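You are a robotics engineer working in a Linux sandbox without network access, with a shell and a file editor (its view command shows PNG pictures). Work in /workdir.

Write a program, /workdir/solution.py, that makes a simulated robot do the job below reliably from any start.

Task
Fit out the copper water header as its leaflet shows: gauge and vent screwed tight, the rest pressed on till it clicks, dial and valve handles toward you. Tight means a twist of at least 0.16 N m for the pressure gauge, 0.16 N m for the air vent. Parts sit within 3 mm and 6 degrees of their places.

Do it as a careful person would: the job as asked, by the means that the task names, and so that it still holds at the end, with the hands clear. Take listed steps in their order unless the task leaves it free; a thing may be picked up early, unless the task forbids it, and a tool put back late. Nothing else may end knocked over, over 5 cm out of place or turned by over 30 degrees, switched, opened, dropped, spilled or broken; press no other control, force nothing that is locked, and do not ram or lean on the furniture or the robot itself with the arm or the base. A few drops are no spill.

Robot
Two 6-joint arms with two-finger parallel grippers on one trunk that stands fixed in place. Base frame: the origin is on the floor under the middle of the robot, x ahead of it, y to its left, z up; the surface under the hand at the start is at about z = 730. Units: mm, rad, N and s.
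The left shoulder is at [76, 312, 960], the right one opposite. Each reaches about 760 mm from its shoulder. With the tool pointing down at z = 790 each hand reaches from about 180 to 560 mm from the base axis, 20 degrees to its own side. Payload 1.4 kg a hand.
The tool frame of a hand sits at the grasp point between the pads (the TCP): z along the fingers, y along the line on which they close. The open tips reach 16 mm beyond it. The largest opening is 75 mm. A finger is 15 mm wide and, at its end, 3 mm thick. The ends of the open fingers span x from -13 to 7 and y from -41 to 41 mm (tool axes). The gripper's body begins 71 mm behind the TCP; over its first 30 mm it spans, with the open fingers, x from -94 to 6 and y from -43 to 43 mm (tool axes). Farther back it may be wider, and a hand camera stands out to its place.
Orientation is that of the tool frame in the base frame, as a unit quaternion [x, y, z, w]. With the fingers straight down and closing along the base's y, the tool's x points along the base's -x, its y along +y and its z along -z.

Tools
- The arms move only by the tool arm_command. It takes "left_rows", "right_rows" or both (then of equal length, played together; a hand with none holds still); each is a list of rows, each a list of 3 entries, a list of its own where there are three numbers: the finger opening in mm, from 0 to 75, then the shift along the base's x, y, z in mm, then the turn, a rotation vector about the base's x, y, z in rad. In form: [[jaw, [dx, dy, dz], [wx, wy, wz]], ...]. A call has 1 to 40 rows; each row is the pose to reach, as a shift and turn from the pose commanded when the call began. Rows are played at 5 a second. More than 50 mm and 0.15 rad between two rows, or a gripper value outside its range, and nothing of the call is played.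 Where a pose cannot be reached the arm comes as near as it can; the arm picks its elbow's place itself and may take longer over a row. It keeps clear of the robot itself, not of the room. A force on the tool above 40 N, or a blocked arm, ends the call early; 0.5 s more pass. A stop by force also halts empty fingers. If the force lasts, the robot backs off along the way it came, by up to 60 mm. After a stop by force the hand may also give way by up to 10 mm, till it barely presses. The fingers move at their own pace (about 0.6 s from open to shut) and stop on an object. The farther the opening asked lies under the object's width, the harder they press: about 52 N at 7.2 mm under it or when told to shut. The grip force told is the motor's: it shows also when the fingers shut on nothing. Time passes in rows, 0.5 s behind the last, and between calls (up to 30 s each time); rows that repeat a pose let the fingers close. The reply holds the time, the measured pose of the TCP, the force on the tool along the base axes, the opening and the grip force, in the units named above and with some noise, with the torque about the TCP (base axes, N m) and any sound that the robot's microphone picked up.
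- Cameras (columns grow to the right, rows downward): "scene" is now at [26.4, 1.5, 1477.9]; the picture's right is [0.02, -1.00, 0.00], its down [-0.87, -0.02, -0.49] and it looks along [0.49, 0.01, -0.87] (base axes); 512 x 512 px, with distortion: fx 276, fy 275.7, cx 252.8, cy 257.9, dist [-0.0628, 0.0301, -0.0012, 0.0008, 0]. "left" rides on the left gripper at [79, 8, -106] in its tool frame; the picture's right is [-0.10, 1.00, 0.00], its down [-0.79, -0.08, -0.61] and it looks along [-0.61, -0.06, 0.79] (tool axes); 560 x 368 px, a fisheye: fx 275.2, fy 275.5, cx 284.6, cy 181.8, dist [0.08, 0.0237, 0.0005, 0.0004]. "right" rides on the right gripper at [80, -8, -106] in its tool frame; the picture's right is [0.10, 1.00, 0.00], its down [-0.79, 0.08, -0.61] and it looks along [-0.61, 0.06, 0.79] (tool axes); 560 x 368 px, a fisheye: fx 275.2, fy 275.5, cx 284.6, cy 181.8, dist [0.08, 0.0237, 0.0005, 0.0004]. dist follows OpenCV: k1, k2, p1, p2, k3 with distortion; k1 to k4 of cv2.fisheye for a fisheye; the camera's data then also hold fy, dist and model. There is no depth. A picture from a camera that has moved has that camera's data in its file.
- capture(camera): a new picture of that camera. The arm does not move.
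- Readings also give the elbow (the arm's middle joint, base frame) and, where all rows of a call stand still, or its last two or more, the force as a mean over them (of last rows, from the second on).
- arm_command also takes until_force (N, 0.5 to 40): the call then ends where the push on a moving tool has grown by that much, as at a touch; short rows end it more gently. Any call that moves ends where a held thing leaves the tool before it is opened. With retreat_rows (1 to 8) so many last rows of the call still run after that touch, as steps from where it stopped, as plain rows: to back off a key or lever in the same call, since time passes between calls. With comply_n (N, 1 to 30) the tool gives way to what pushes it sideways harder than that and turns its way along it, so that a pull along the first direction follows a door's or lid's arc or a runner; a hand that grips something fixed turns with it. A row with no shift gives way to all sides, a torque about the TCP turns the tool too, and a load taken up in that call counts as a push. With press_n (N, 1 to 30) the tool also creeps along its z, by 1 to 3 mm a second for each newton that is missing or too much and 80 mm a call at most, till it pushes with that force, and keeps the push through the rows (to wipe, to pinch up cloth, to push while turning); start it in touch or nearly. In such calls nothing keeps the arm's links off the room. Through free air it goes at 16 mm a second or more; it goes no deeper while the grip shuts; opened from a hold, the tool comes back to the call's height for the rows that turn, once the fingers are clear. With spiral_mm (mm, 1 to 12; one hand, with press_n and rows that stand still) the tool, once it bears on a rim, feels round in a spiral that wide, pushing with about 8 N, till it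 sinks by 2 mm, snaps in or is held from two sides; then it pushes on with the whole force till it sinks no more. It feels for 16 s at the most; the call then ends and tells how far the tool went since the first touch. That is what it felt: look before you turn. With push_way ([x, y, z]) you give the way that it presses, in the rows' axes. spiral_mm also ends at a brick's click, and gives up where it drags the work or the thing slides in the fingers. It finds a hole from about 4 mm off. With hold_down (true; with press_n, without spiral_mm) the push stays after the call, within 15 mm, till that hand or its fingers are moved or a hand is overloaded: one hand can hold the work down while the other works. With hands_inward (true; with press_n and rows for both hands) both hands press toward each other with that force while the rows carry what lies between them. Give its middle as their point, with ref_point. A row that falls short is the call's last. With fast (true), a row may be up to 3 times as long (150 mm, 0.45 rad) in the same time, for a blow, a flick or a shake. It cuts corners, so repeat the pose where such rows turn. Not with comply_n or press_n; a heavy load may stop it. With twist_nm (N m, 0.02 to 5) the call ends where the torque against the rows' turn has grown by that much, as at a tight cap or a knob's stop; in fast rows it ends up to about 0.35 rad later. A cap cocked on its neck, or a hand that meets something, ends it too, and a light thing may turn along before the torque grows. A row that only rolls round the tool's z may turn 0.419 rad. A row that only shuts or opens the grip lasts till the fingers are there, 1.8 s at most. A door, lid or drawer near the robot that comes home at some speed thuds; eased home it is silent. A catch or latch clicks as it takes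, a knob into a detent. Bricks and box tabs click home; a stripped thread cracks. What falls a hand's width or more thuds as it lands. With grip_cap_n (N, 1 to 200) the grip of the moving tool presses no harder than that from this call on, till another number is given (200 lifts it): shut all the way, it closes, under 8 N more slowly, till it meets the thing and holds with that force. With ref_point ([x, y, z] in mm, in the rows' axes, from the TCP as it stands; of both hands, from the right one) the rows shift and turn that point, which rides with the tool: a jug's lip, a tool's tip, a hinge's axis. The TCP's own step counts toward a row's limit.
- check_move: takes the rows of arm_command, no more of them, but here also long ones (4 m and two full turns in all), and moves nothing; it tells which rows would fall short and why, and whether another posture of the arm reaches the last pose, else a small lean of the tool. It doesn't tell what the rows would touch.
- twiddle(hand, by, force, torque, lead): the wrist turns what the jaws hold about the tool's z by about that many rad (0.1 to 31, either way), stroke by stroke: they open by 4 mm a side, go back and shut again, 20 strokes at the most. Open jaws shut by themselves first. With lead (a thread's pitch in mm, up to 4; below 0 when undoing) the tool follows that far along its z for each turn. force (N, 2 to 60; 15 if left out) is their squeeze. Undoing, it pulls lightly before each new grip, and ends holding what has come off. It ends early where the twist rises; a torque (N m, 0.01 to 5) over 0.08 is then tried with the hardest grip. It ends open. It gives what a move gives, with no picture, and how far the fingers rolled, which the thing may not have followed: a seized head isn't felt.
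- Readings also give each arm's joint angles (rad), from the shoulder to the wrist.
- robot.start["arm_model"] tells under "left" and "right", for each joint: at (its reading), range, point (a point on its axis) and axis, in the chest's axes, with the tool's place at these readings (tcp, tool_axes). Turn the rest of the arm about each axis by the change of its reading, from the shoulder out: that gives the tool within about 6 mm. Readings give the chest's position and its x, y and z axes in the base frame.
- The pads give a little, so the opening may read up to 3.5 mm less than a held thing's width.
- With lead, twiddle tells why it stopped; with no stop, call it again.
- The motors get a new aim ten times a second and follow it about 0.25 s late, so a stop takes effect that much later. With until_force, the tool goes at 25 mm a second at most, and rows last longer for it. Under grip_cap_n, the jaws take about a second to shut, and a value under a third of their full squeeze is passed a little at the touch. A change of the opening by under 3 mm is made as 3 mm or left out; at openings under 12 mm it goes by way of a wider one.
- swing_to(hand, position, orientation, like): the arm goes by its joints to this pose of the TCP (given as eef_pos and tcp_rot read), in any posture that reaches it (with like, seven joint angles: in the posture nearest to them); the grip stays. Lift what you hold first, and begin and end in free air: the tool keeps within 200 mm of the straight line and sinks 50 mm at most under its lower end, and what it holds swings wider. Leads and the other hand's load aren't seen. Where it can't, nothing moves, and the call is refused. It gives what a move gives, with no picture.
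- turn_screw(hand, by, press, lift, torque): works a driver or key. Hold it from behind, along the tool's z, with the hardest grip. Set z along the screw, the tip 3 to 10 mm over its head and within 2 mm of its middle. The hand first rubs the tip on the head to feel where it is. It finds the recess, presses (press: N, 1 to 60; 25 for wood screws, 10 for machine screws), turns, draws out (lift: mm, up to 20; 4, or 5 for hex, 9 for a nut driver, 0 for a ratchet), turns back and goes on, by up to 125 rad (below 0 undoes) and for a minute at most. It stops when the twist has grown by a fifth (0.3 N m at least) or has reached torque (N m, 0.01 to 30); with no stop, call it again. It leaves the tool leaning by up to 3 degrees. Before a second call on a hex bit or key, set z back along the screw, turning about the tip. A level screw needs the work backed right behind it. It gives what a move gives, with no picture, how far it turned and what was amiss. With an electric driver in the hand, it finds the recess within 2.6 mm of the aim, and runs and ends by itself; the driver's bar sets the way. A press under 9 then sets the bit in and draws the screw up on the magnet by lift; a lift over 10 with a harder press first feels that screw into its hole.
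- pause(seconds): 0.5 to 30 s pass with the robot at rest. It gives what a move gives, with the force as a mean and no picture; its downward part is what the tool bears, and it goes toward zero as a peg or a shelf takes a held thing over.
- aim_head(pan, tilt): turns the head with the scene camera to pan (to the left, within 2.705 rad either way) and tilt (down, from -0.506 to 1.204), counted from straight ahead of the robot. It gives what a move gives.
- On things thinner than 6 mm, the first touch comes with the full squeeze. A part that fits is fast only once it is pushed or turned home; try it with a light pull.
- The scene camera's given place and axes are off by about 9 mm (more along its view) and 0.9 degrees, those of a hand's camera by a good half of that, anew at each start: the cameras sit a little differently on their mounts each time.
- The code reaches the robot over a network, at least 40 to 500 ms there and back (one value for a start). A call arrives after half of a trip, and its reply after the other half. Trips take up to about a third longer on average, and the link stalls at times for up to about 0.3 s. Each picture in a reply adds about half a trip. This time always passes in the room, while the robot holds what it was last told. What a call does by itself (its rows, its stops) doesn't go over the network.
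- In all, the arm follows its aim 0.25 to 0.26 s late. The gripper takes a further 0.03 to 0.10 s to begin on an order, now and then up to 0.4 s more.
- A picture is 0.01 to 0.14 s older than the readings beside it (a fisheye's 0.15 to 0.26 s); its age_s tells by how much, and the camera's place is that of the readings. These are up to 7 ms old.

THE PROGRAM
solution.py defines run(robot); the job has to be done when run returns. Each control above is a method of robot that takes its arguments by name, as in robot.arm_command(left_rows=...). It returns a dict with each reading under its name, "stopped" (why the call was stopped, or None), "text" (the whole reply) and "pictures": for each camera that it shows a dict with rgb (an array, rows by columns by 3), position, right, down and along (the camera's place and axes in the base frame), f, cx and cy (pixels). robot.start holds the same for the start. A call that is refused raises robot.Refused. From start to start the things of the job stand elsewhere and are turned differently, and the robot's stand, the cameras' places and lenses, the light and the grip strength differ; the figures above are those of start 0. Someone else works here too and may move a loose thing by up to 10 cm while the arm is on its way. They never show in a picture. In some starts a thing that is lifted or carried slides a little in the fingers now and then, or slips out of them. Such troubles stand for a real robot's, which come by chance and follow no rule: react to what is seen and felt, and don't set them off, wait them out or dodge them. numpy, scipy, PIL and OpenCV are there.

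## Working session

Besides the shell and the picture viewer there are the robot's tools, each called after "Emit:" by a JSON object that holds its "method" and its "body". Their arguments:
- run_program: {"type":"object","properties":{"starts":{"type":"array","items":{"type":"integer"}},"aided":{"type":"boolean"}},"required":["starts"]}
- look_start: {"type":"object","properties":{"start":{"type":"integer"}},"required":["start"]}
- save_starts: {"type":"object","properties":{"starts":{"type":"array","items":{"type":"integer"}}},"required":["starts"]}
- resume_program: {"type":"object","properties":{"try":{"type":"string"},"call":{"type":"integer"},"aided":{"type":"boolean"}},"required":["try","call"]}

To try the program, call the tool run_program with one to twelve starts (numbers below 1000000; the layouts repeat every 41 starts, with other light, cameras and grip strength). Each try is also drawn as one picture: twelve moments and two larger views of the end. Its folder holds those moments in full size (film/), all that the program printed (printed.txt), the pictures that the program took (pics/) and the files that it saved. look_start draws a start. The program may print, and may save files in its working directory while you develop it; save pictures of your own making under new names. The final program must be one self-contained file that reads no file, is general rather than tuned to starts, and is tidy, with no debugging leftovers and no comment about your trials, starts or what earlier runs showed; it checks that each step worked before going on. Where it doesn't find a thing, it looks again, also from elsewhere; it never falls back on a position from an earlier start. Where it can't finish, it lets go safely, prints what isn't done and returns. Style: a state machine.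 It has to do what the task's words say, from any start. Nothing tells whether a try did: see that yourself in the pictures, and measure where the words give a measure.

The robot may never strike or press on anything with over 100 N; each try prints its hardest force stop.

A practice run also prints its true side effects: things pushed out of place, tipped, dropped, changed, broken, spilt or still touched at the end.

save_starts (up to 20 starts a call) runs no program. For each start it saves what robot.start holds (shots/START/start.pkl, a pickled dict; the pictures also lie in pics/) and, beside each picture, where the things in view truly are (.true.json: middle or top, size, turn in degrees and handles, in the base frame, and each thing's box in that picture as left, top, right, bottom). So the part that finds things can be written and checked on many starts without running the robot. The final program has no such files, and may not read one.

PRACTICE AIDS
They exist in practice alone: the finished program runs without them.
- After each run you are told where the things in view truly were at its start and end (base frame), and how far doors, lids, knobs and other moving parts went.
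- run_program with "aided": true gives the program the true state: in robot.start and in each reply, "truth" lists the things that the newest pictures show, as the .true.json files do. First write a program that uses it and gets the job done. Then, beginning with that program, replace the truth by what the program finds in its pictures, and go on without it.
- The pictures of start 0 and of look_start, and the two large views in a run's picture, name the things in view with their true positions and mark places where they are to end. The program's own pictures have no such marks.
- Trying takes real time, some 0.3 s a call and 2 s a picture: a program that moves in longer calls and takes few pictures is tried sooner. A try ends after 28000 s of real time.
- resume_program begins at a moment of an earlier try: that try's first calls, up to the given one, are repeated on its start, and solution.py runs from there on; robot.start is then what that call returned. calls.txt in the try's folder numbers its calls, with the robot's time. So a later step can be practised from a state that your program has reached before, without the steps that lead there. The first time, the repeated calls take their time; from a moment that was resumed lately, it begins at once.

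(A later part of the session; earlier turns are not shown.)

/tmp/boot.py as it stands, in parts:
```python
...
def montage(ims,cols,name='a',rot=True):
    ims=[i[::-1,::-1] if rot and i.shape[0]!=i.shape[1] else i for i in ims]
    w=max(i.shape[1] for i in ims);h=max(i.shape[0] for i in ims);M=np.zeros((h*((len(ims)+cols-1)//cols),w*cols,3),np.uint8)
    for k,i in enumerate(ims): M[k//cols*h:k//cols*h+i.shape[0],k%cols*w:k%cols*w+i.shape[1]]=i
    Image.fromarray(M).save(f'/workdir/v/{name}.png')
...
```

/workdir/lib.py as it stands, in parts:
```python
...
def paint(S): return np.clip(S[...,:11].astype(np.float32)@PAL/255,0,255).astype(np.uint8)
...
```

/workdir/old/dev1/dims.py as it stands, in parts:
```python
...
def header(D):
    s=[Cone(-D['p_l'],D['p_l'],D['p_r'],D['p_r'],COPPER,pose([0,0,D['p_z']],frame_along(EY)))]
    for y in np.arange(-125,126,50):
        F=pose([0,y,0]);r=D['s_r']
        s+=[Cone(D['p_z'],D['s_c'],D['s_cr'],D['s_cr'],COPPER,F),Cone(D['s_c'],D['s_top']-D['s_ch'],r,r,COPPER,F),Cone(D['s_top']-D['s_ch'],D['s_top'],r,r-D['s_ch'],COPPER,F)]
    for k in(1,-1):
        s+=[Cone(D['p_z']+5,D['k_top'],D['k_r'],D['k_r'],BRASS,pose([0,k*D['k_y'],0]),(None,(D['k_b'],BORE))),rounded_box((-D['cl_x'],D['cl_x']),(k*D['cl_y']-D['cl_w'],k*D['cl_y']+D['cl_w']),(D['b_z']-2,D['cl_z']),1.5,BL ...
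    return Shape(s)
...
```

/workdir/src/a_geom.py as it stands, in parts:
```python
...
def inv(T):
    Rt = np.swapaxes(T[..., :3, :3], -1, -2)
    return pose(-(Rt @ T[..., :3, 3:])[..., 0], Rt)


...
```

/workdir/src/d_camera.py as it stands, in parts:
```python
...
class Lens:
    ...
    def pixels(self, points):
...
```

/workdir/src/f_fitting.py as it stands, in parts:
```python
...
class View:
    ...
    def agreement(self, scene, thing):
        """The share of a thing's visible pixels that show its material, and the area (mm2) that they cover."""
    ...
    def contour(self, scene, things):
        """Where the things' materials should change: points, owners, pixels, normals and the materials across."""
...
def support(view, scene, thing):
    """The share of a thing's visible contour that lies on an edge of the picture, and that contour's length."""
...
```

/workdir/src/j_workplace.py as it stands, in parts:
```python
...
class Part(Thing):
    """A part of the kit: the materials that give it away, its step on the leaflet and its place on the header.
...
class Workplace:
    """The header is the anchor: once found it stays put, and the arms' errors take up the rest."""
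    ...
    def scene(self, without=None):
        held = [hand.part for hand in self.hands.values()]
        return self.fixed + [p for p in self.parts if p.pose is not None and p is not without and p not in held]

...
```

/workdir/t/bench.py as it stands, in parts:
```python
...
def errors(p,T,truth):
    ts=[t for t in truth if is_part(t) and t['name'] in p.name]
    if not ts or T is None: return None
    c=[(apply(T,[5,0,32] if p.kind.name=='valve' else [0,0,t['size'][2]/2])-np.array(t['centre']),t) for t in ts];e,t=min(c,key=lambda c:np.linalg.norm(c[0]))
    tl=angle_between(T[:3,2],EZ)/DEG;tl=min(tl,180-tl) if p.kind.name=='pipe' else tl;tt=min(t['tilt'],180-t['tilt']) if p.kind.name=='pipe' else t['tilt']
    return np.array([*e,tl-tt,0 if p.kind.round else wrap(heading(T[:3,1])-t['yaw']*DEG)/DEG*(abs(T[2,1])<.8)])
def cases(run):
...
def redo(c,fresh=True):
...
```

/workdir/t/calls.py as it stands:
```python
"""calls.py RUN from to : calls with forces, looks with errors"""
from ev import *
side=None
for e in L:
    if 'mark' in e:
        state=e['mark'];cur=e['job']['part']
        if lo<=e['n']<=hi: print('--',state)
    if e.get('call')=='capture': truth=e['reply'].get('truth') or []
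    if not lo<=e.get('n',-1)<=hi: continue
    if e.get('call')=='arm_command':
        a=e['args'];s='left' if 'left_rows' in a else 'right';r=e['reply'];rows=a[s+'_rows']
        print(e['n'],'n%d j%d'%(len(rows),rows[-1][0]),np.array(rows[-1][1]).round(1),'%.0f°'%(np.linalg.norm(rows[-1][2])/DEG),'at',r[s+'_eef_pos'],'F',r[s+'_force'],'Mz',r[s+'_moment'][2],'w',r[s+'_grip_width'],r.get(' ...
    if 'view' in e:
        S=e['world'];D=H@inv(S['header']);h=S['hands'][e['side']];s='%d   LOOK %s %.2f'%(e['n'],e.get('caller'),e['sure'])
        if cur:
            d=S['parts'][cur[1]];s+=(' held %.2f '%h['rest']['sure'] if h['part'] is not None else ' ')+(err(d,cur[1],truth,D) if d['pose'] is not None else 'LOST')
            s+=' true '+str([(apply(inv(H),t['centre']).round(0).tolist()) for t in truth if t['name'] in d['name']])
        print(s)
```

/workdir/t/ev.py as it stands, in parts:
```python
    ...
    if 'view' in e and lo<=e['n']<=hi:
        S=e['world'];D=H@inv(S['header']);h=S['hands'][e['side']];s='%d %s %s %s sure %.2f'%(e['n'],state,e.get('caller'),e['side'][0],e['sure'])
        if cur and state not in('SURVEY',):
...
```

```bash
cd /workdir && cat > t/ls.py <<'E'
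"""ls.py RUN... : losses by confirm, redone; crops to v/a.png"""
from bench import *
ims=[];Workplace.find=lambda *a,**k:False
mx=int(os.environ.get('MAX',40))
for run in sys.argv[1:]:
    for c in cases(run):
        b,a=c['cap']['before']['parts'],c['old']['world']['parts']
        gone=[i for i in range(len(P)) if b[i]['pose'] is not None and a[i]['pose'] is None]
        if not gone: continue
        _l=Part.lose;Part.lose=lambda p:None
        W,hand,part,v=redo(c,False);Part.lose=_l
        for i in gone:
            p=W.parts[i];sc=W.scene();D=c['H']@inv(W.header.pose)
            if p not in sc: continue
            er=errors(p,D@p.pose,c['cap']['reply'].get('truth') or [])
            ag=v.agreement(sc,p)
            print(run[9:],c['n'],c['caller'],p.name,'T'*(p is part),'held' if hand.part else '','sure %.2f'%v.sure,'agree',np.round(ag,2),'sup',np.round(support(v,sc,p),2),'dist %d'%np.linalg.norm(p.centre-v.eye),'px',v.pixels(p.centre).round(),None if er is None else er.round(0))
            if len(ims)<2*mx:
                rgb=W.robot.p['rgb'];px=v.pixels(p.centre);half=40
                _,_,q,nr,lb=v.contour(sc,[p])
                for im in (rgb,paint(v.shares)):
                    im=cv2.resize(cv2.getRectSubPix(im,(2*half,2*half),(float(px[0]),float(px[1]))),(200,200),interpolation=cv2.INTER_CUBIC)
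                    for x,y in np.rint((q-px+half)*2.5).astype(int):
                        if 0<=x<199 and 0<=y<199: im[y:y+1,x:x+1]=(0,255,0)
                    im=np.ascontiguousarray(im[::-1,::-1]);cv2.putText(im,'%s:%d'%(run[9:],c['n']),(2,12),0,.45,(0,255,255),1);ims.append(im)
montage(ims,10,'a',False)
E
./py t/ls.py 048_start251 048_start253 048_start258 048_start259 048_start262 049_start276 049_start282 049_start285
```

```text
251 51 pick red valve  held sure 0.88 agree [  0.04 607.62] sup [ 0. 66.] dist 298 px [313. 167.] [ 0. -1. -0. -0. -0.]
251 79 watch_load red pipe  held sure 0.88 agree [  0.   889.87] sup [ 0. 79.] dist 274 px [283. 164.] [-0. -0. -1.  0.  0.]
251 459 pick blue valve  held sure 0.94 agree [   0.25 1101.52] sup [  0.28 212.  ] dist 264 px [305. 157.] [ 1. -0. -0.  0. -0.]
251 506 watch_load red pipe  held sure 0.79 agree [   0.   1029.81] sup [ 0. 59.] dist 307 px [290. 121.] [ 0.  0. -1.  0.  0.]
251 531 pick blue valve  held sure 0.94 agree [   0.11 1051.99] sup [  0.11 180.  ] dist 269 px [302. 175.] [-0. -0. -1.  1. -0.]
251 752 pick red pipe  held sure 0.95 agree [  0.1  864.87] sup [ 0.34 75.  ] dist 221 px [282. 132.] [-0.  0. -0.  1.  0.]
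253 53 pick air vent  held sure 0.85 agree [   0.   1100.63] sup [ 0. 62.] dist 326 px [254. 178.] [-0.  0. -0.  0.  0.]
253 79 watch_load red pipe  held sure 0.89 agree [  0.   874.04] sup [ 0. 76.] dist 281 px [286. 164.] [ 0.  0. -0.  0.  0.]
253 390 follow white valve   sure 0.89 agree [  0.22 613.18] sup [ 0.02 43.  ] dist 376 px [ 17. 201.] [ 0. -1. -0. -0.  0.]
253 486 straighten white valve  held sure 0.98 agree [   0.13 1165.34] sup [  0.25 122.  ] dist 305 px [312. 174.] [-1. -1. -0.  0.  0.]
253 768 pick red pipe  held sure 0.96 agree [  0.   930.08] sup [ 0. 73.] dist 228 px [285. 129.] [ 1.  0. -0.  1.  0.]
253 838 pick red pipe  held sure 0.96 agree [  0.04 763.4 ] sup [ 0. 39.] dist 269 px [291. 175.] [ 0.  1. -0.  0.  0.]
258 35 watch_load white pipe  held sure 0.85 agree [   0.02 1060.33] sup [ 0.02 52.  ] dist 360 px [241. 126.] [-0.  0.  0.  0.  0.]
258 35 watch_load blue pipe  held sure 0.85 agree [   0.  1046.3] sup [ 0. 54.] dist 340 px [277. 128.] [0. 0. 0. 0. 0.]
258 203 pick white valve  held sure 0.81 agree [  0.19 934.1 ] sup [  0. 109.] dist 304 px [256. 172.] [-0. -1.  1. -1.  0.]
258 390 watch_load blue valve  held sure 0.97 agree [   0.22 1514.25] sup [  0. 183.] dist 327 px [283. 144.] [ 1.  0. -1. -0.  0.]
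258 490 watch_load blue pipe  held sure 0.73 agree [   0.   1075.55] sup [ 0. 48.] dist 380 px [257. 102.] [ 0.  0. -0.  1.  0.]
258 649 watch_load orange pipe  held sure 0.89 agree [  0.25 791.2 ] sup [ 0.29 40.  ] dist 325 px [303. 118.] [ 1. -0. -1.  0.  0.]
258 741 pick red pipe  held sure 0.97 agree [  0.02 871.2 ] sup [ 0.04 73.  ] dist 219 px [280. 118.] [ 1.  0. -0.  0.  0.]
259 370 watch_load blue valve  held sure 0.98 agree [   0.25 1324.24] sup [  0.02 154.  ] dist 307 px [306. 166.] [-0. -0. -1.  0. -0.]
259 474 watch_load blue pipe  held sure 0.90 agree [  0.05 907.62] sup [ 0.03 54.  ] dist 288 px [314. 124.] [-0. -0. -1.  0.  0.]
259 632 watch_load white pipe  held sure 0.90 agree [  0.06 946.54] sup [ 0.09 50.  ] dist 305 px [267. 127.] [-0. -1.  2.  0.  0.]
259 632 watch_load blue pipe  held sure 0.90 agree [  0.04 912.03] sup [ 0.09 52.  ] dist 289 px [312. 128.] [-0. -0. -0.  0.  0.]
259 731 pick red pipe  held sure 0.97 agree [  0.14 817.61] sup [ 0.33 73.  ] dist 221 px [274. 125.] [ 0.  0. -0.  0.  0.]
262 33 pick air vent  held sure 0.87 agree [  0.04 594.5 ] sup [ 0.12 87.  ] dist 261 px [237. 156.] [-1. -0. -0.  0.  0.]
262 437 watch_load red valve  held sure 0.94 agree [   0.25 1880.56] sup [  0. 156.] dist 376 px [270. 142.] [-1. -0. -1. -1.  0.]
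262 722 watch_load red valve  held sure 0.94 agree [   0.11 1259.77] sup [  0.18 107.  ] dist 345 px [251. 155.] [ 1. -1. -0.  1. -0.]
262 796 watch_load red valve  held sure 0.97 agree [  0.   624.79] sup [ 0. 48.] dist 368 px [245. 179.] [ 0. -1. -1.  0.  0.]
262 920 pick red pipe  held sure 0.96 agree [  0.  862.3] sup [ 0. 78.] dist 205 px [282. 137.] [ 1.  0. -0.  1.  0.]
276 46 follow white pipe   sure 0.93 agree [   0.13 1032.28] sup [ 0.07 30.  ] dist 354 px [219. 212.] [-0.  0.  0.  0.  0.]
276 50 pick red valve  held sure 0.91 agree [   0.04 1105.01] sup [  0. 247.] dist 252 px [285. 162.] [ 0.  1.  0.  0. -0.]
276 326 let_go pressure gauge T  sure 0.59 agree [   0.   1126.99] sup [  0. 178.] dist 188 px [276.  95.] [-39. -95.  29. -69.  98.]
276 710 follow white pipe   sure 0.89 agree [  0.11 402.14] sup [ 0. 21.] dist 321 px [435. 261.] [-0. -0.  1.  0.  0.]
276 802 watch_load red valve  held sure 0.76 agree [   0.05 1287.27] sup [  0.04 270.  ] dist 239 px [293.  74.] [ 0.  0. -1.  1. -0.]
276 802 watch_load blue pipe  held sure 0.76 agree [   0.   1031.37] sup [ 0. 52.] dist 334 px [265. 130.] [ 0.  1. -1.  0.  0.]
276 900 watch_load red valve  held sure 0.77 agree [   0.1  1305.56] sup [  0.06 283.  ] dist 242 px [290.  77.] [ 0.  0. -1.  0. -0.]
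276 900 watch_load blue pipe  held sure 0.77 agree [   0.   1031.41] sup [ 0. 47.] dist 335 px [262. 135.] [-0.  0.  0.  0.  0.]
276 962 watch_load red valve  held sure 0.76 agree [   0.   1306.76] sup [  0. 276.] dist 239 px [297.  71.] [-0.  0. -1.  0. -0.]
276 1041 watch_load blue pipe  held sure 0.70 agree [  0.01 985.55] sup [ 0.06 63.  ] dist 260 px [305. 127.] [-0.  0.  0.  1.  0.]
276 1139 pick red pipe  held sure 0.95 agree [  0.14 861.92] sup [ 0.41 74.  ] dist 213 px [280. 114.] [ 1.  1. -0.  0.  0.]
282 221 pick white valve  held sure 0.91 agree [  0.19 578.93] sup [ 0.04 62.  ] dist 359 px [276. 195.] [-0.  1. -1.  0. -0.]
282 432 watch_load blue pipe  held sure 0.83 agree [   0.   1042.63] sup [ 0. 56.] dist 329 px [279. 129.] [-0. -1. -0.  0.  0.]
282 458 pick white valve  held sure 0.92 agree [   0.08 1193.19] sup [  0.2 183. ] dist 246 px [294. 171.] [ 0.  1. -1.  0.  0.]
282 501 pick white pipe  held sure 0.90 agree [  0.21 436.01] sup [ 0.08 23.  ] dist 390 px [257. 209.] [-0.  0.  0.  0.  0.]
282 591 watch_load white pipe  held sure 0.89 agree [  0.01 901.66] sup [ 0. 55.] dist 270 px [317. 129.] [0. 1. 0. 0. 0.]
282 591 watch_load red pipe  held sure 0.89 agree [   0.   1037.87] sup [ 0. 61.] dist 302 px [279. 128.] [0. 0. 0. 0. 0.]
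282 749 pick red pipe  held sure 0.97 agree [  0.11 832.69] sup [ 0.38 75.  ] dist 211 px [282. 108.] [ 0.  1. -0.  0.  0.]
285 71 watch_load red pipe  held sure 0.87 agree [  0.   888.82] sup [ 0. 76.] dist 281 px [284. 160.] [ 0. -0.  0.  0.  0.]
285 521 pick red valve  held sure 0.98 agree [   0.04 1114.69] sup [  0.05 182.  ] dist 277 px [305. 170.] [ 0. -0. -0.  0. -0.]
285 734 pick red pipe  held sure 0.97 agree [  0.   952.48] sup [ 0. 76.] dist 227 px [285. 127.] [ 0.  0. -0.  1.  0.]
285 772 pick red pipe  held sure 0.96 agree [  0.03 906.75] sup [ 0. 41.] dist 271 px [292. 171.] [-0.  1. -0.  0.  0.]
```

```bash
cd /workdir && R=$(ls runs | grep ^049) && (nohup ./py lab2.py $R > lab2g.txt 2>&1 &); ./py t/calls.py 049_start276 268 348 | cut -c1-200
```

```text
268 n2 j0 [ 0.4 -0.5 -0.3] 1° at [409.1, 122.9, 856.3] F [-1.0, 0.7, -1.6] Mz 0.0 w 21.3  
269   LOOK watch_load 0.94 held 0.87 [-0.12  2.81  0.38] tilt 0.4/4.0 yaw -0.1 foot 67 true [[-2.0, 187.0, 106.0]]
270 n2 j0 [-0.  -0.  -3.3] 0° at [408.8, 122.6, 853.9] F [-1.0, 0.1, 0.8] Mz 0.01 w 21.3  
271 n2 j0 [ 0.2  0.2 -3.3] 0° at [408.5, 122.7, 853.3] F [-0.4, 1.0, 8.9] Mz -0.05 w 21.3  
272 n2 j0 [ 0.5  0.  -3.3] 0° at [408.6, 123.0, 852.7] F [-3.8, 2.9, 11.6] Mz -0.05 w 21.3  
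273 n25 j0 [ 0. -0.  0.] 0° at [408.6, 122.2, 852.7] F [1.7, 0.3, 13.7] Mz -0.01 w 21.3  
274   LOOK start_thread 0.93 held 0.89 [0.15 1.75 0.06] tilt 0.7/5.0 yaw -0.5 foot 64 true [[-2.0, 188.0, 104.0]]
275 n2 j0 [-1.5 -0.5  6.4] 1° at [408.4, 122.7, 853.7] F [-2.8, 1.0, 1.4] Mz 0.0 w 21.3  
276 n3 j0 [0. 0. 5.] 0° at [407.9, 122.1, 856.4] F [0.5, 0.2, -1.5] Mz -0.02 w 21.3  
277   LOOK watch_load 0.92 held 0.91 [ 0.6   2.15 -0.02] tilt 0.8/4.0 yaw -0.7 foot 66 true [[-4.0, 188.0, 106.0]]
278 n2 j0 [ 3.2 -3.1  0.4] 1° at [410.7, 119.8, 858.1] F [-2.6, 0.6, -0.5] Mz 0.01 w 21.3  
279 n2 j0 [ 0.4 -0.7 -1.3] 0° at [410.8, 118.2, 856.9] F [-0.5, 0.1, -1.0] Mz -0.01 w 21.3  
280 n2 j0 [ 0.3  1.1 -0.1] 0° at [412.3, 118.8, 858.0] F [-2.9, 0.8, -1.1] Mz 0.02 w 21.3  
281 n2 j0 [-1.2  0.6 -1.2] 0° at [410.2, 120.2, 855.0] F [2.5, -1.3, 0.1] Mz -0.03 w 21.3  
282 n2 j0 [ 0.9 -0.7  1.8] 0° at [411.5, 118.5, 856.9] F [0.6, 0.4, -1.2] Mz -0.05 w 21.3  
283   LOOK watch_load 0.90 held 0.65 [-0.29  4.4   1.78] tilt 0.6/7.0 yaw -0.8 foot 64 true [[1.0, 183.0, 104.0]]
284 n2 j0 [-0.7 -0.2  0.6] 1° at [410.5, 119.1, 857.5] F [-0.8, 0.7, -1.2] Mz -0.02 w 21.3  
285   LOOK watch_load 0.90 held 0.59 [0.45 4.39 1.41] tilt 0.3/7.0 yaw -0.9 foot 64 true [[-1.0, 183.0, 105.0]]
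286 n2 j0 [ 0.6 -0.3  0. ] 0° at [411.3, 119.2, 857.2] F [2.1, -0.5, -1.3] Mz 0.02 w 21.3  
287   LOOK watch_load 0.91 held 0.57 [0.25 3.82 2.  ] tilt 0.2/7.0 yaw -0.7 foot 64 true [[0.0, 183.0, 104.0]]
288 n2 j0 [ 0.  -0.  -3.3] 0° at [411.2, 119.3, 856.4] F [2.5, -0.9, 4.4] Mz 0.0 w 21.3  
289 n2 j0 [ 0.1 -0.1 -3.3] 0° at [411.1, 119.4, 856.0] F [2.1, -0.1, 8.6] Mz -0.02 w 21.3  
290 n2 j0 [ 0.1 -0.2 -3.3] 0° at [410.4, 119.1, 855.1] F [-5.0, 2.6, 13.2] Mz -0.03 w 21.3  
291 n25 j0 [0. 0. 0.] 0° at [410.8, 118.8, 855.1] F [1.0, 0.1, 15.2] Mz -0.01 w 21.3  
292   LOOK start_thread 0.89 held 0.64 [0.61 3.84 1.35] tilt 0.8/8.0 yaw -0.7 foot 63 true [[0.0, 183.0, 104.0]]
293 n2 j0 [-0.5  0.4  7.6] 1° at [410.8, 118.6, 856.4] F [1.9, -0.5, 1.5] Mz -0.01 w 21.3  
294 n3 j0 [0. 0. 5.] 0° at [411.6, 118.8, 859.5] F [1.9, -0.7, -1.5] Mz 0.02 w 21.3  
295   LOOK watch_load 0.90 held 0.74 [-0.21  3.52  1.1 ] tilt 1.4/8.0 yaw -0.6 foot 66 true [[1.0, 183.0, 107.0]]
296 n2 j0 [-0.8  5.8 -1.4] 2° at [411.0, 124.2, 860.0] F [-2.1, 1.3, -0.8] Mz -0.01 w 21.3  
297 n2 j0 [-0.2  0.6 -1.8] 0° at [410.0, 125.0, 857.6] F [-1.3, 1.0, -0.4] Mz 0.04 w 21.3  
298 n2 j0 [ 0.8 -0.2  0.6] 0° at [410.5, 124.8, 857.8] F [2.3, -0.4, -0.8] Mz 0.01 w 21.3  
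299   LOOK watch_load 0.92 held 0.62 [0.07 3.62 1.8 ] tilt 1.0/7.0 yaw -0.3 foot 65 true [[0.0, 190.0, 105.0]]
300 n2 j0 [-0.1 -0.3 -0.3] 1° at [410.9, 124.9, 857.5] F [-5.7, 0.6, -1.5] Mz 0.05 w 21.3  
301   LOOK watch_load 0.94 held 0.67 [0.72 4.79 1.56] tilt 0.7/7.0 yaw -0.2 foot 64 true [[-1.0, 188.0, 105.0]]
302 n2 j0 [ 0.  -0.  -3.3] 0° at [411.1, 125.0, 855.8] F [1.8, -0.7, 3.9] Mz 0.0 w 21.3  
303 n2 j0 [-0.2 -0.1 -3.3] 0° at [410.3, 124.1, 855.4] F [1.4, 0.0, 10.0] Mz -0.07 w 21.3  
304 n2 j0 [ 0.4  0.6 -3.3] 0° at [409.7, 124.0, 854.4] F [1.0, 0.7, 14.7] Mz -0.06 w 21.3  
305 n25 j0 [0. 0. 0.] 0° at [410.1, 124.2, 854.5] F [0.8, 0.9, 14.3] Mz -0.05 w 21.3  
306   LOOK start_thread 0.92 held 0.64 [-0.09  3.6   1.95] tilt 0.3/8.0 yaw -0.8 foot 63 true [[0.0, 189.0, 103.0]]
307 n2 j0 [-0.5 -0.7  7. ] 0° at [410.1, 124.3, 856.1] F [-3.9, 0.3, -2.1] Mz 0.04 w 21.3  
308 n3 j0 [-0.  0.  5.] 0° at [410.0, 124.2, 858.9] F [-0.6, -0.3, -1.3] Mz 0.03 w 21.3  
309   LOOK watch_load 0.94 held 0.65 [0.25 3.69 1.8 ] tilt 0.4/7.0 yaw -0.7 foot 66 true [[-1.0, 189.0, 106.0]]
-- RECOVER
310 n2 j0 [-0.1 -0.1 -2.2] 0° at [410.2, 124.4, 858.7] F [0.4, 0.4, -0.4] Mz 0.05 w 21.3  
311 n5 j0 [ 0.   0.2 20. ] 0° at [409.8, 124.6, 876.1] F [0.5, -0.2, -1.6] Mz 0.06 w 21.3  
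312   LOOK recover 0.93 held 0.67 [-0.06  4.02  2.15] tilt 0.5/7.0 yaw -1.3 foot 83 true [[-1.0, 189.0, 123.0]]
-- CARRY
313 n15 j0 [ -99.6 -107.4  -59.8] 46° at [310.4, 17.9, 818.9] F [0.9, 0.8, 0.4] Mz 0.0 w 21.3  
314   LOOK watch_load 0.94 held 0.40 [-2.85  1.03  8.94] tilt 1.5/12.0 yaw -0.7 foot 19 true [[-100.0, 79.0, 61.0]]
-- PUT_DOWN
315 n5 j0 [ -1.8  -0.3 -27.3] 2° at [309.5, 17.5, 795.2] F [-3.2, 3.4, 13.1] Mz 0.04 w 21.3  
-- RECOVER
316 n2 j0 [ 0.9 -0.1  3.6] 0° at [310.2, 17.6, 796.0] F [-4.1, 3.2, 2.5] Mz 0.03 w 21.3  
317   LOOK recover 0.94 held 0.35 [-2.    1.63  8.84] tilt 0.0/11.0 yaw -1.2 foot -4 true [[-102.0, 77.0, 38.0]]
-- CARRY
318 n14 j0 [-61.1  61.   18.4] 45° at [249.8, 77.4, 812.7] F [1.9, -2.3, -0.2] Mz 0.02 w 21.3  
319   LOOK watch_load 0.95 held 0.46 [-0.59  2.85 10.14] tilt 0.2/11.0 yaw -0.7 foot 13 true [[-164.0, 136.0, 54.0]]
-- PUT_DOWN
320 n4 j0 [ -0.5   0.9 -21.6] 0° at [247.8, 79.2, 795.3] F [-1.1, 2.2, 19.3] Mz -0.06 w 21.3  
-- RECOVER
321 n2 j0 [-1.5  0.9  4.2] 0° at [247.8, 78.8, 795.9] F [1.6, -2.0, 1.7] Mz 0.02 w 21.3  
-- LAY_DOWN
322 n2 j0 [ 0.  -0.  -3.8] 0° at [248.1, 79.2, 795.6] F [-0.8, 0.8, 13.0] Mz 0.0 w 21.3  
323 n2 j0 [0.3 0.  4.1] 0° at [248.1, 79.7, 796.1] F [1.2, -1.0, -1.9] Mz 0.01 w 21.3  
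324 n2 j35 [-0.  0.  0.] 0° at [248.5, 78.7, 796.3] F [0.2, 0.6, 0.9] Mz 0.04 w 35.3  
325 n5 j35 [-0.5  9.1 43.9] 0° at [246.7, 89.3, 839.8] F [-0.2, -0.7, -1.2] Mz 0.0 w 35.3  
326   LOOK let_go 0.59 LOST true [[-127.0, 236.0, 19.0]]
-- RECOVER
327 n2 j35 [-1.3  1.5 -0.4] 0° at [245.8, 89.4, 839.5] F [1.1, -0.7, -0.6] Mz 0.0 w 35.3  
-- CHOOSE
-- SEEK
328 n9 j75 [ -3.9 -21.6  72.5] 43° at [241.7, 67.3, 912.7] F [-0.5, 1.5, -0.5] Mz -0.03 w 74.9  
329   LOOK look_at 0.94 LOST true [[-127.0, 236.0, 19.0]]
330 n25 j75 [-201.1  477.1  106.1] 146° at [42.8, 547.2, 1018.7] F [0.9, 0.6, -1.0] Mz 0.01 w 74.9  
331 n31 j75 [ 250.   584.  -149.3] 147° at [289.9, 39.1, 868.7] F [-2.7, -3.2, 0.6] Mz -0.03 w 74.9  
332 n4 j75 [-56.8  40.7 -13. ] 9° at [233.2, 78.7, 857.1] F [-1.5, -2.4, -1.0] Mz 0.03 w 74.9  
333   LOOK look_at 0.96 LOST true [[-127.0, 236.0, 19.0]]
-- CHOOSE
-- PICK
334 n31 j75 [-149.9 -635.3  155.6] 147° at [84.0, -556.8, 1014.3] F [1.0, -2.9, 2.1] Mz 0.0 w 74.9  
335 n4 j75 [-42.7  12.2   6.1] 9° at [40.5, -545.6, 1021.0] F [-0.1, -0.7, 1.9] Mz -0.02 w 74.9  
336 n23 j60 [ 227.8 -374.3 -220.2] 31° at [268.4, 169.4, 798.8] F [-0.1, -0.6, 0.9] Mz 0.03 w 60.9  
337   LOOK follow 0.75 [-1.91 -1.55 -5.68] tilt 75.4/69.0 yaw 37.5 foot -17 true [[-127.0, 236.0, 19.0]]
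338 n4 j60 [  3.1   6.8 -26.4] 5° at [270.8, 177.3, 772.6] F [0.4, 1.0, 1.5] Mz -0.01 w 60.9  
339   LOOK follow 0.70 [-2.76 -2.78 -3.86] tilt 73.1/69.0 yaw 35.2 foot -17 true [[-127.0, 236.0, 19.0]]
340 n3 j60 [  1.   -0.6 -12.4] 4° at [277.0, 174.1, 761.1] F [-0.3, -0.5, 5.3] Mz -0.04 w 61.2  
341 n2 j60 [-5.2  2.6 -1.1] 1° at [277.4, 173.8, 760.4] F [-1.7, -1.2, 10.5] Mz -0.09 w 61.2  
342 n2 j60 [-5.6  2.9 -0.5] 1° at [277.0, 174.4, 759.2] F [0.1, -3.4, 11.8] Mz -0.1 w 61.2  
-- RECOVER
343 n2 j60 [ 5.2 -2.3 -0.7] 2° at [277.5, 174.3, 759.1] F [-0.9, -4.7, 7.2] Mz -0.05 w 61.2  
344 n7 j60 [-10.4 -18.9  39.3] 0° at [257.9, 162.9, 795.5] F [-0.6, 0.6, -2.1] Mz 0.01 w 60.9  
-- CHOOSE
-- PICK
345 n27 j60 [ 3.2 13.3  6.4] 146° at [257.6, 174.5, 801.9] F [0.9, -2.0, -1.5] Mz 0.03 w 60.9  
346 n3 j60 [ 2.3 13.3 -5.7] 6° at [260.9, 187.3, 795.9] F [0.9, -0.7, 0.4] Mz 0.01 w 60.9  
347   LOOK follow 0.43 [ 0.21 -0.39 -0.85] tilt 68.6/69.0 yaw 1.0 foot -17 true [[-131.0, 240.0, 19.0]]
-- RECOVER
348 n2 j60 [-2.5 -2.2 -0.4] 1° at [259.6, 185.3, 795.7] F [0.2, 1.2, 0.4] Mz -0.04 w 60.9  
-- CHOOSE
-- PICK
```

```bash
cd /workdir && cat src/h_grasps.py
```

```text
# --------------------------------------------------------------------------
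# Grasps, and the hand-overs by way of the bench that bring a part to its place.
# --------------------------------------------------------------------------

PLAY = 13.0  # mm by which the fingers open wider than the part
# Where the usual way to close in on a part fails: with less play, or askew, so that the fingers swing the part round.
SHIFTS = [(7, 0)] + [(play, side * skew * DEG) for play, skew in ((17, 11), (24, 23), (38, 38)) for side in (1, -1)]


def circle(count):
    return np.arange(count) * 2 * np.pi / count


def lying(height, roll=0.0):
    """A part on its side, with its axis along x at this height."""
    return pose([0, 0, height]) @ spin(EY, np.pi / 2) @ spin(EZ, roll)


class Kind:
    """A kind of part: its shape, how it rests, and the tool's poses in its frame that hold it.

    A hold is (frame, azimuths, width, pad): the pad's point (x, z) goes to the frame's origin, and the
    fingers close across the frame's z.  Plain holds serve for all; makeshifts only fetch a part.
    The entry is how far above its place the part first meets what takes it.  Lookalikes leave its bulk where it is."""

    def __init__(self, name, shape, length, entry, rests, holds, makeshifts):
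        self.name, self.shape, self.entry = name, shape, entry
        self.threaded, self.round = name in ("vent", "gauge"), name in ("vent", "cap", "pipe")
        self.twins = spin(EZ, circle(32 if self.round else 1))
        self.middle, self.reversal = np.array([0, 0, length / 2]), pose([0, 0, length]) @ spin(EX, np.pi)
        self.rests = np.array([pose(-apply(T, self.middle) * [1, 1, 0]) @ T for T in [np.eye(4)] + rests])
        bulk = pose([0, 0, 51], frame_along(EX, EZ)) if name == "gauge" else pose(self.middle)
        spins, flips = grid(circle(1 if self.round else 18), circle(2))
        self.lookalikes = bulk @ spin(EZ, spins) @ spin(EX, flips) @ inv(bulk)
        points, found = shape.surface(1.5)[0].astype(np.float32), []
        for plain, group in ((True, holds), (False, makeshifts)):
            for frame, azimuths, width, (x, z) in group:
                for G in frame @ tool_axes(*grid(azimuths, circle(48 if plain else 96))) @ pose([-x, 0, -z]):
                    contact = self._contact(apply(inv(G).astype(np.float32), points), width)
                    if contact > (10 if plain else 6):
                        found.append((G, width, plain, 4 / contact + (0 if plain else 1 + max(z - 9, 0) / 2)))
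        self.grasps, self.widths, self.plain, self.flaws = map(np.array, zip(*found))

    @staticmethod
    def _contact(points, width):
        """The length along which the pads bear on the part, or 0 if anything else is in their way."""
        x, y, z = points[:, 0], np.abs(points[:, 1]), points[:, 2]
        inset = np.minimum(np.minimum(FINGER_TIP - z, FINGER_FRONT - x), x - np.interp(z, FINGER_Z, FINGER_BACK))
        bearing = points[(inset > 0) & (y > width / 2 - 1.5) & (z > -12)]
        if len(bearing) < 6 or z.min() < -54 or (y[inset > -2] > width / 2 + 0.5).any():
            return 0.0
        return np.hypot(np.ptp(bearing[:, 0]), np.ptp(bearing[:, 2]))

    def load(self, grasp):
        """Balls in the tool's frame that cover the part."""
        points = apply(inv(grasp), self.shape.surface(8)[0])
        return np.column_stack([points, np.full(len(points), 0.5)])

    def awkwardness(self, grasps):
        """What it costs to set the part on with these grasps: the hand is to be steep and to see its foot and handle."""
        lean = angle_between(grasps[:, :3, 2], -EZ)
        sight = angle_between(apply(grasps, CAMERA) - self.middle, EZ)
        costs = lean ** 2 / 2 + 6 * (lean > 49 * DEG) + 2.5 * np.maximum(45 * DEG - sight, 0)
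        costs += (self.name == "valve") * 0.3 * heading(apply(grasps, CAMERA)) ** 2
        return np.where((sight > 24 * DEG) & (lean < 80 * DEG), costs, np.inf)

    def turned(self, rest, count):
        """A rest in so many headings, or in one if they are all alike."""
        return spin(EZ, circle(1 if self.round and abs(rest[2, 2]) > 0.9 else count)) @ rest


@lru_cache(None)
def kind_of(name):
    def at(height, axis=EZ):
        return pose([0, 0, height], frame_along(axis, EZ if axis is EX else EX))

    def inverted(length):
        return pose([0, 0, length]) @ spin(EY, np.pi)

    def by_ends(length):
        return pose([0, 0, length / 2]) @ spin(EX, np.pi / 2)

    deep, tip, shallow, edge = (-2.0, -2.0), (1.7, 8.5), (1.7, 10.5), (1.7, 12.0)
    one = [0.0]
    if name == "valve":
        return Kind(name, valve_shape(RED), 64, 21, [lying(13, 67.5 * DEG), lying(13, -67.5 * DEG), inverted(64)],
                    [(at(5), circle(16), 26, tip), (at(58.5), circle(16), 26, tip), (at(55), circle(16), 26, deep)],
                    [(at(z), circle(32), 26, pad) for z in (4, 60) for pad in (shallow, edge)]
                    + [(by_ends(64), one, 64, pad) for pad in (tip, (1.7, 14.0), (1.7, 18.0))])
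    if name == "cap":
        return Kind(name, cap_shape(), 30, 21, [lying(13), inverted(30)], [(at(z), one, 26, tip) for z in (15, 19)],
                    [(at(z), one, 26, pad) for z in (15, 24) for pad in (tip, edge)]
                    + [(by_ends(30), one, 30, pad) for pad in (tip, edge)])
    if name == "pipe":
        return Kind(name, pipe_shape(RED), 90, 22, [lying(7.7)],
                    [(at(z), one, 15.5, pad) for z in (60, 76) for pad in (shallow, deep)],
                    [(at(z), one, 15.5, edge) for z in (15, 45, 75)])
    if name == "vent":
        return Kind(name, vent_shape(), 72, 10, [lying(16)], [(at(46), one, 31.8, pad) for pad in ((1.7, 6.0), deep)],
                    [(at(z), one, 31.8, pad) for z in (33, 54) for pad in (tip, shallow)]
                    + [(at(z), one, 20.5, pad) for z in (10, 14) for pad in (tip, shallow)])
    case, faces = pose([0, 0, 51], frame_along(EX, EZ)), [np.pi / 2, -np.pi / 2]
    return Kind(name, gauge_shape(), 75, 10, [lying(11), lying(11, np.pi)],
                [(at(51), [0, np.pi], 47.8, pad) for pad in (shallow, (0.0, 5.0))] + [(at(57), faces, 22, (0.0, 2.0))],
                [(case, circle(32), 47.8, pad) for pad in (shallow, (1.7, 15.0), (1.7, 19.0))]
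                + [(at(51), faces, 22, (1.7, z)) for z in (10, 25)]
                + [(at(z), circle(16), 20.5, pad) for z in (11, 16) for pad in (tip, shallow)])


def jaw_for(width, play=PLAY):
    """The opening with which the fingers pass over a part."""
    return min(width + play, OPEN)


def skewed(tools, skew, part_pose):
    """Tool poses turned about their fingertips, such that a lying part will swing or a standing one tip."""
    axes = unit(np.cross(tools[..., :3, 1], EZ)) if abs(part_pose[2, 2]) > 0.9 else EZ
    tips = pose(apply(tools, [1.7, 0, 8.5]))
    return tips @ pose(R=turn(skew * axes)) @ inv(tips) @ tools


def tool_costs(arm, room, T, jaw, lift=30, slack=0.0):
    """What it costs to stand at the tool poses T and to rise from them by lift; inf where it can't be done."""
    costs = np.full(len(T), np.inf)
    lowest = apply(T, [[85, 0, -116], [-78, 0, -80]])[..., 2].min(-1)
    k = np.flatnonzero((T[:, 2, 2] < 0.2 + slack / 20) & (np.abs(T[:, 2, 1]) < 0.6) & (lowest > BENCH_Z + 23 - slack))
    (q, ok), (high, ok_high) = arm.solve(T[k]), arm.solve(raised(T[k], lift))
    ok = np.minimum(ok, ok_high) + slack / 100
    good = (ok > 0.025) & (np.abs(q - high).max(-1) < 1)
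    k, q, high, ok = k[good], q[good], high[good], ok[good]
    for some in np.array_split(np.arange(len(k)), len(k) // 1500 + 1) if len(k) else ():
        gap = room.clearance(arm, q[some], jaw) + slack
        near = (gap > 0.5) & (T[k[some], 0, 3] < 400)
        gap[near] = np.minimum(gap[near], 10 * (body_gap(arm.side, high[some[near]], jaw) + slack))
        costs[k[some]] = np.where(gap > 0.5, 4 / (np.abs(gap) + 0.5) + 0.05 / ok[some], np.inf)
    return costs + 4 * np.abs(T[:, 2, 1])


def hold_costs(arm, room, kind, poses, grasps, jaws, lift=30, slack=0.0, skew=0.0):
    """For the part at each pose and each grasp: the cost, and the tool's pose (a round part offers many)."""
    T = (poses[:, None] @ kind.twins)[:, :, None] @ grasps
    T, costs = skewed(T, skew, poses[0]) if skew else T, np.full(T.shape[:3], np.inf)
    for jaw in set(jaws):
        k = jaws == jaw
        costs[:, :, k] = tool_costs(arm, room, T[:, :, k].reshape(-1, 4, 4), jaw, lift, slack).reshape(-1, T.shape[1], k.sum())
    best = costs.argmin(1)
    return costs.min(1), np.take_along_axis(T, best[:, None, :, None, None], 1)[:, 0]


def kind_costs(arm, room, kind, poses, chosen, lift=30, play=PLAY, skew=0.0):
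    """hold_costs for some of the kind's own grasps, with their flaws."""
    jaws = np.array([jaw_for(width, play) for width in kind.widths[chosen]])
    costs, tools = hold_costs(arm, room, kind, poses, kind.grasps[chosen], jaws, lift, 0, skew)
    return costs + kind.flaws[chosen] + 2 * (play != PLAY) + 8 * abs(skew), tools


class Route:
    """The carries that bring a part to its place, by way of rests on the bench where need be.

    With no place to go to yet (an errand), the part has to be put down on a steady rest."""

    def __init__(self, arms, room, kind, place, spots, errand=False):
        self.arms, self.room, self.kind, self.place, self.spots, self.errand = arms, room, kind, place, spots, errand
        rests = np.vstack([kind.turned(rest, 16) for rest in kind.rests if rest[2, 2] > -0.9])
        self.rests = (pose(spots)[:, None] @ rests).reshape(-1, 4, 4)
        upright = self.rests[:, 2, 2] > 0.9
        self.tolls = 1.5 + 1.0 * (kind.round & ~upright)
        self.shaky = upright & (kind.name not in ("valve", "cap"))
        self.table = {side: np.full((len(self.rests), len(kind.grasps)), np.nan, np.float32) for side in arms}
        awkward = np.where(kind.plain, kind.awkwardness(kind.grasps), np.inf)
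        usable, self.finals, self.levels, self.tried = np.isfinite(awkward), {}, [], []
        for side, arm in arms.items():
            self.finals[side] = awkward.copy()
            self.finals[side][usable] += kind_costs(arm, room, kind, place[None], usable, kind.entry + 24)[0][0]

    def _costs(self, side, rows, columns):
        """The table of each rest's cost for each grasp, worked out as far as it is asked for."""
        rows, columns, table = np.flatnonzero(rows), np.flatnonzero(columns), self.table[side]
        unknown = np.isnan(table[np.ix_(rows, columns)])
        rows, columns = rows[unknown.any(1)], columns[unknown.any(0)]
        count = min(len(rows), len(rows) * len(columns) * len(self.kind.twins) // 40000 + 1)
        for some in np.array_split(rows, count) if len(rows) else ():
            table[np.ix_(some, columns)] = kind_costs(self.arms[side], self.room, self.kind, self.rests[some], columns)[0]
        return np.nan_to_num(table, nan=np.inf, posinf=np.inf)

    def _remaining(self, depth):
        """For each rest, the cost of going on from it with at most so many more put-downs."""
        while len(self.levels) <= depth:
            ahead = dict(self.finals)
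            for side in self.arms if self.levels else ():
                onward = self._costs(side, np.isfinite(self.levels[-1]), self.kind.plain) + self.levels[-1][:, None]
                ahead[side] = np.minimum(ahead[side], onward.min(0))
            self.levels.append(self.tolls + np.min(
                [(self._costs(s, self.tolls > 0, np.isfinite(ahead[s])) + ahead[s]).min(1) for s in self.arms], 0))
        return np.where(self.errand & self.shaky, np.inf, self.levels[depth])

    def first(self, picks):
        """Given each arm's cost of each grasp: the best route's cost, and the arm and grasp that begin it."""
        totals = {side: picks[side] + (np.inf if self.errand else self.finals[side]) for side in self.arms}
        for depth in range(3 if len(self.rests) else 0):
            if min(t.min() for t in totals.values()) < (5, 9, np.inf)[depth]:
                break
            left = self._remaining(depth)
            for side in self.arms:
                onward = self._costs(side, np.isfinite(left), np.isfinite(picks[side])) + left[:, None]
                totals[side] = np.minimum(totals[side], picks[side] + onward.min(0))
        side = min(totals, key=lambda s: totals[s].min())
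        return totals[side].min(), side, totals[side].argmin()

    def goal(self, side, grasp, jaw, may_set_on):
        """Where the part, as it is held now, goes next: its pose there, and whether that is its place."""
        def costs_at(poses, lift=30):
            costs, tools = hold_costs(self.arms[side], self.room, self.kind, poses, grasp[None], np.array([jaw]), lift, 2)
            return costs[:, 0], tools[:, 0] @ inv(grasp)

        def balked(poses):
            """What it costs to come back to where the part couldn't be put down."""
            return sum(25 * (np.linalg.norm(apply(poses, self.kind.middle) - point, axis=1) < 45) for point in self.tried)

        options = []
        if may_set_on and not self.errand:
            costs, poses = costs_at(self.place[None], self.kind.entry + 24)
            options.append((costs[0] + self.kind.awkwardness(grasp[None])[0], poses[0], True))
        if len(self.rests) and (self.levels or not options or not np.isfinite(options[0][0])):
            costs, poses = costs_at(self.rests)
            costs = costs + balked(poses) + np.minimum(self._remaining(max(len(self.levels) - 1, 0)), 30 + 9 * self.shaky)
            options.append((costs.min(), poses[costs.argmin()], False))
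            # If it fits no rest, it is laid down as flat as the hand can bring it.
            T = tool_axes(*grid(circle(12), np.arange(-30, 91, 15) * DEG)) @ inv(grasp)
            T = pose(-apply(T, self.kind.middle) * [1, 1, 0]) @ T
            T = pose(np.outer(-apply(T, self.kind.shape.surface(4)[0])[..., 2].min(1), EZ)) @ T
            T = (pose(self.spots)[:, None] @ T).reshape(-1, 4, 4)
            height = apply(T, self.kind.middle)[:, 2] - BENCH_Z
            costs = tool_costs(self.arms[side], self.room, T @ grasp, jaw) + balked(T) + height + 40
            options.append((costs.min(), T[costs.argmin()], False))
        cost, goal, final = min(options, key=lambda option: option[0], default=(np.inf, None, False))
        return (goal, final) if np.isfinite(cost) else (None, False)


def turning_tool(centre, azimuth, lean):
    """The tool with which a threaded part is turned, its pads at centre."""
    return pose(centre) @ tool_axes(azimuth, lean) @ pose([0, 0, -2])


def stroke_range(arm, room, centre, jaw):
    """The cost, the tool's lean and its first and last azimuth for the best clockwise strokes round an upright axis."""
    azimuths, best = heading(centre - shoulder(arm.side)) + np.arange(120, -121, -4) * DEG, (np.inf, 0, 0, 0)
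    for lean in np.arange(0, 57, 7) * DEG:
        q, ok = arm.solve(turning_tool(centre, azimuths, lean))
        ok = np.minimum(ok, arm.solve(turning_tool(centre + 8 * EZ, azimuths, lean))[1])
        good = np.concatenate([[0], (ok > 0.06) & (room.clearance(arm, q, jaw) > 4), [0]])
        for first, end in np.flatnonzero(np.diff(good)).reshape(-1, 2):
            span = azimuths[first] - azimuths[end - 1]
            if span > 91 * DEG:
                wanted = (184 if span > 183 * DEG else 92) * DEG
                middle = (azimuths[first] + azimuths[end - 1]) / 2
                best = min(best, (np.pi / wanted + 3 * lean - 0.3 * span, lean, middle + wanted / 2, middle - wanted / 2))
    return best


def pushing_tools(point):
    """Tool poses in which the lowest corner of the shut fingertips is at a point."""
    T = tool_axes(*grid(circle(36), np.arange(12, 56, 6) * DEG))
    return pose(point) @ T @ pose([1.5 - FINGER_FRONT, 0, -FINGER_TIP])
```

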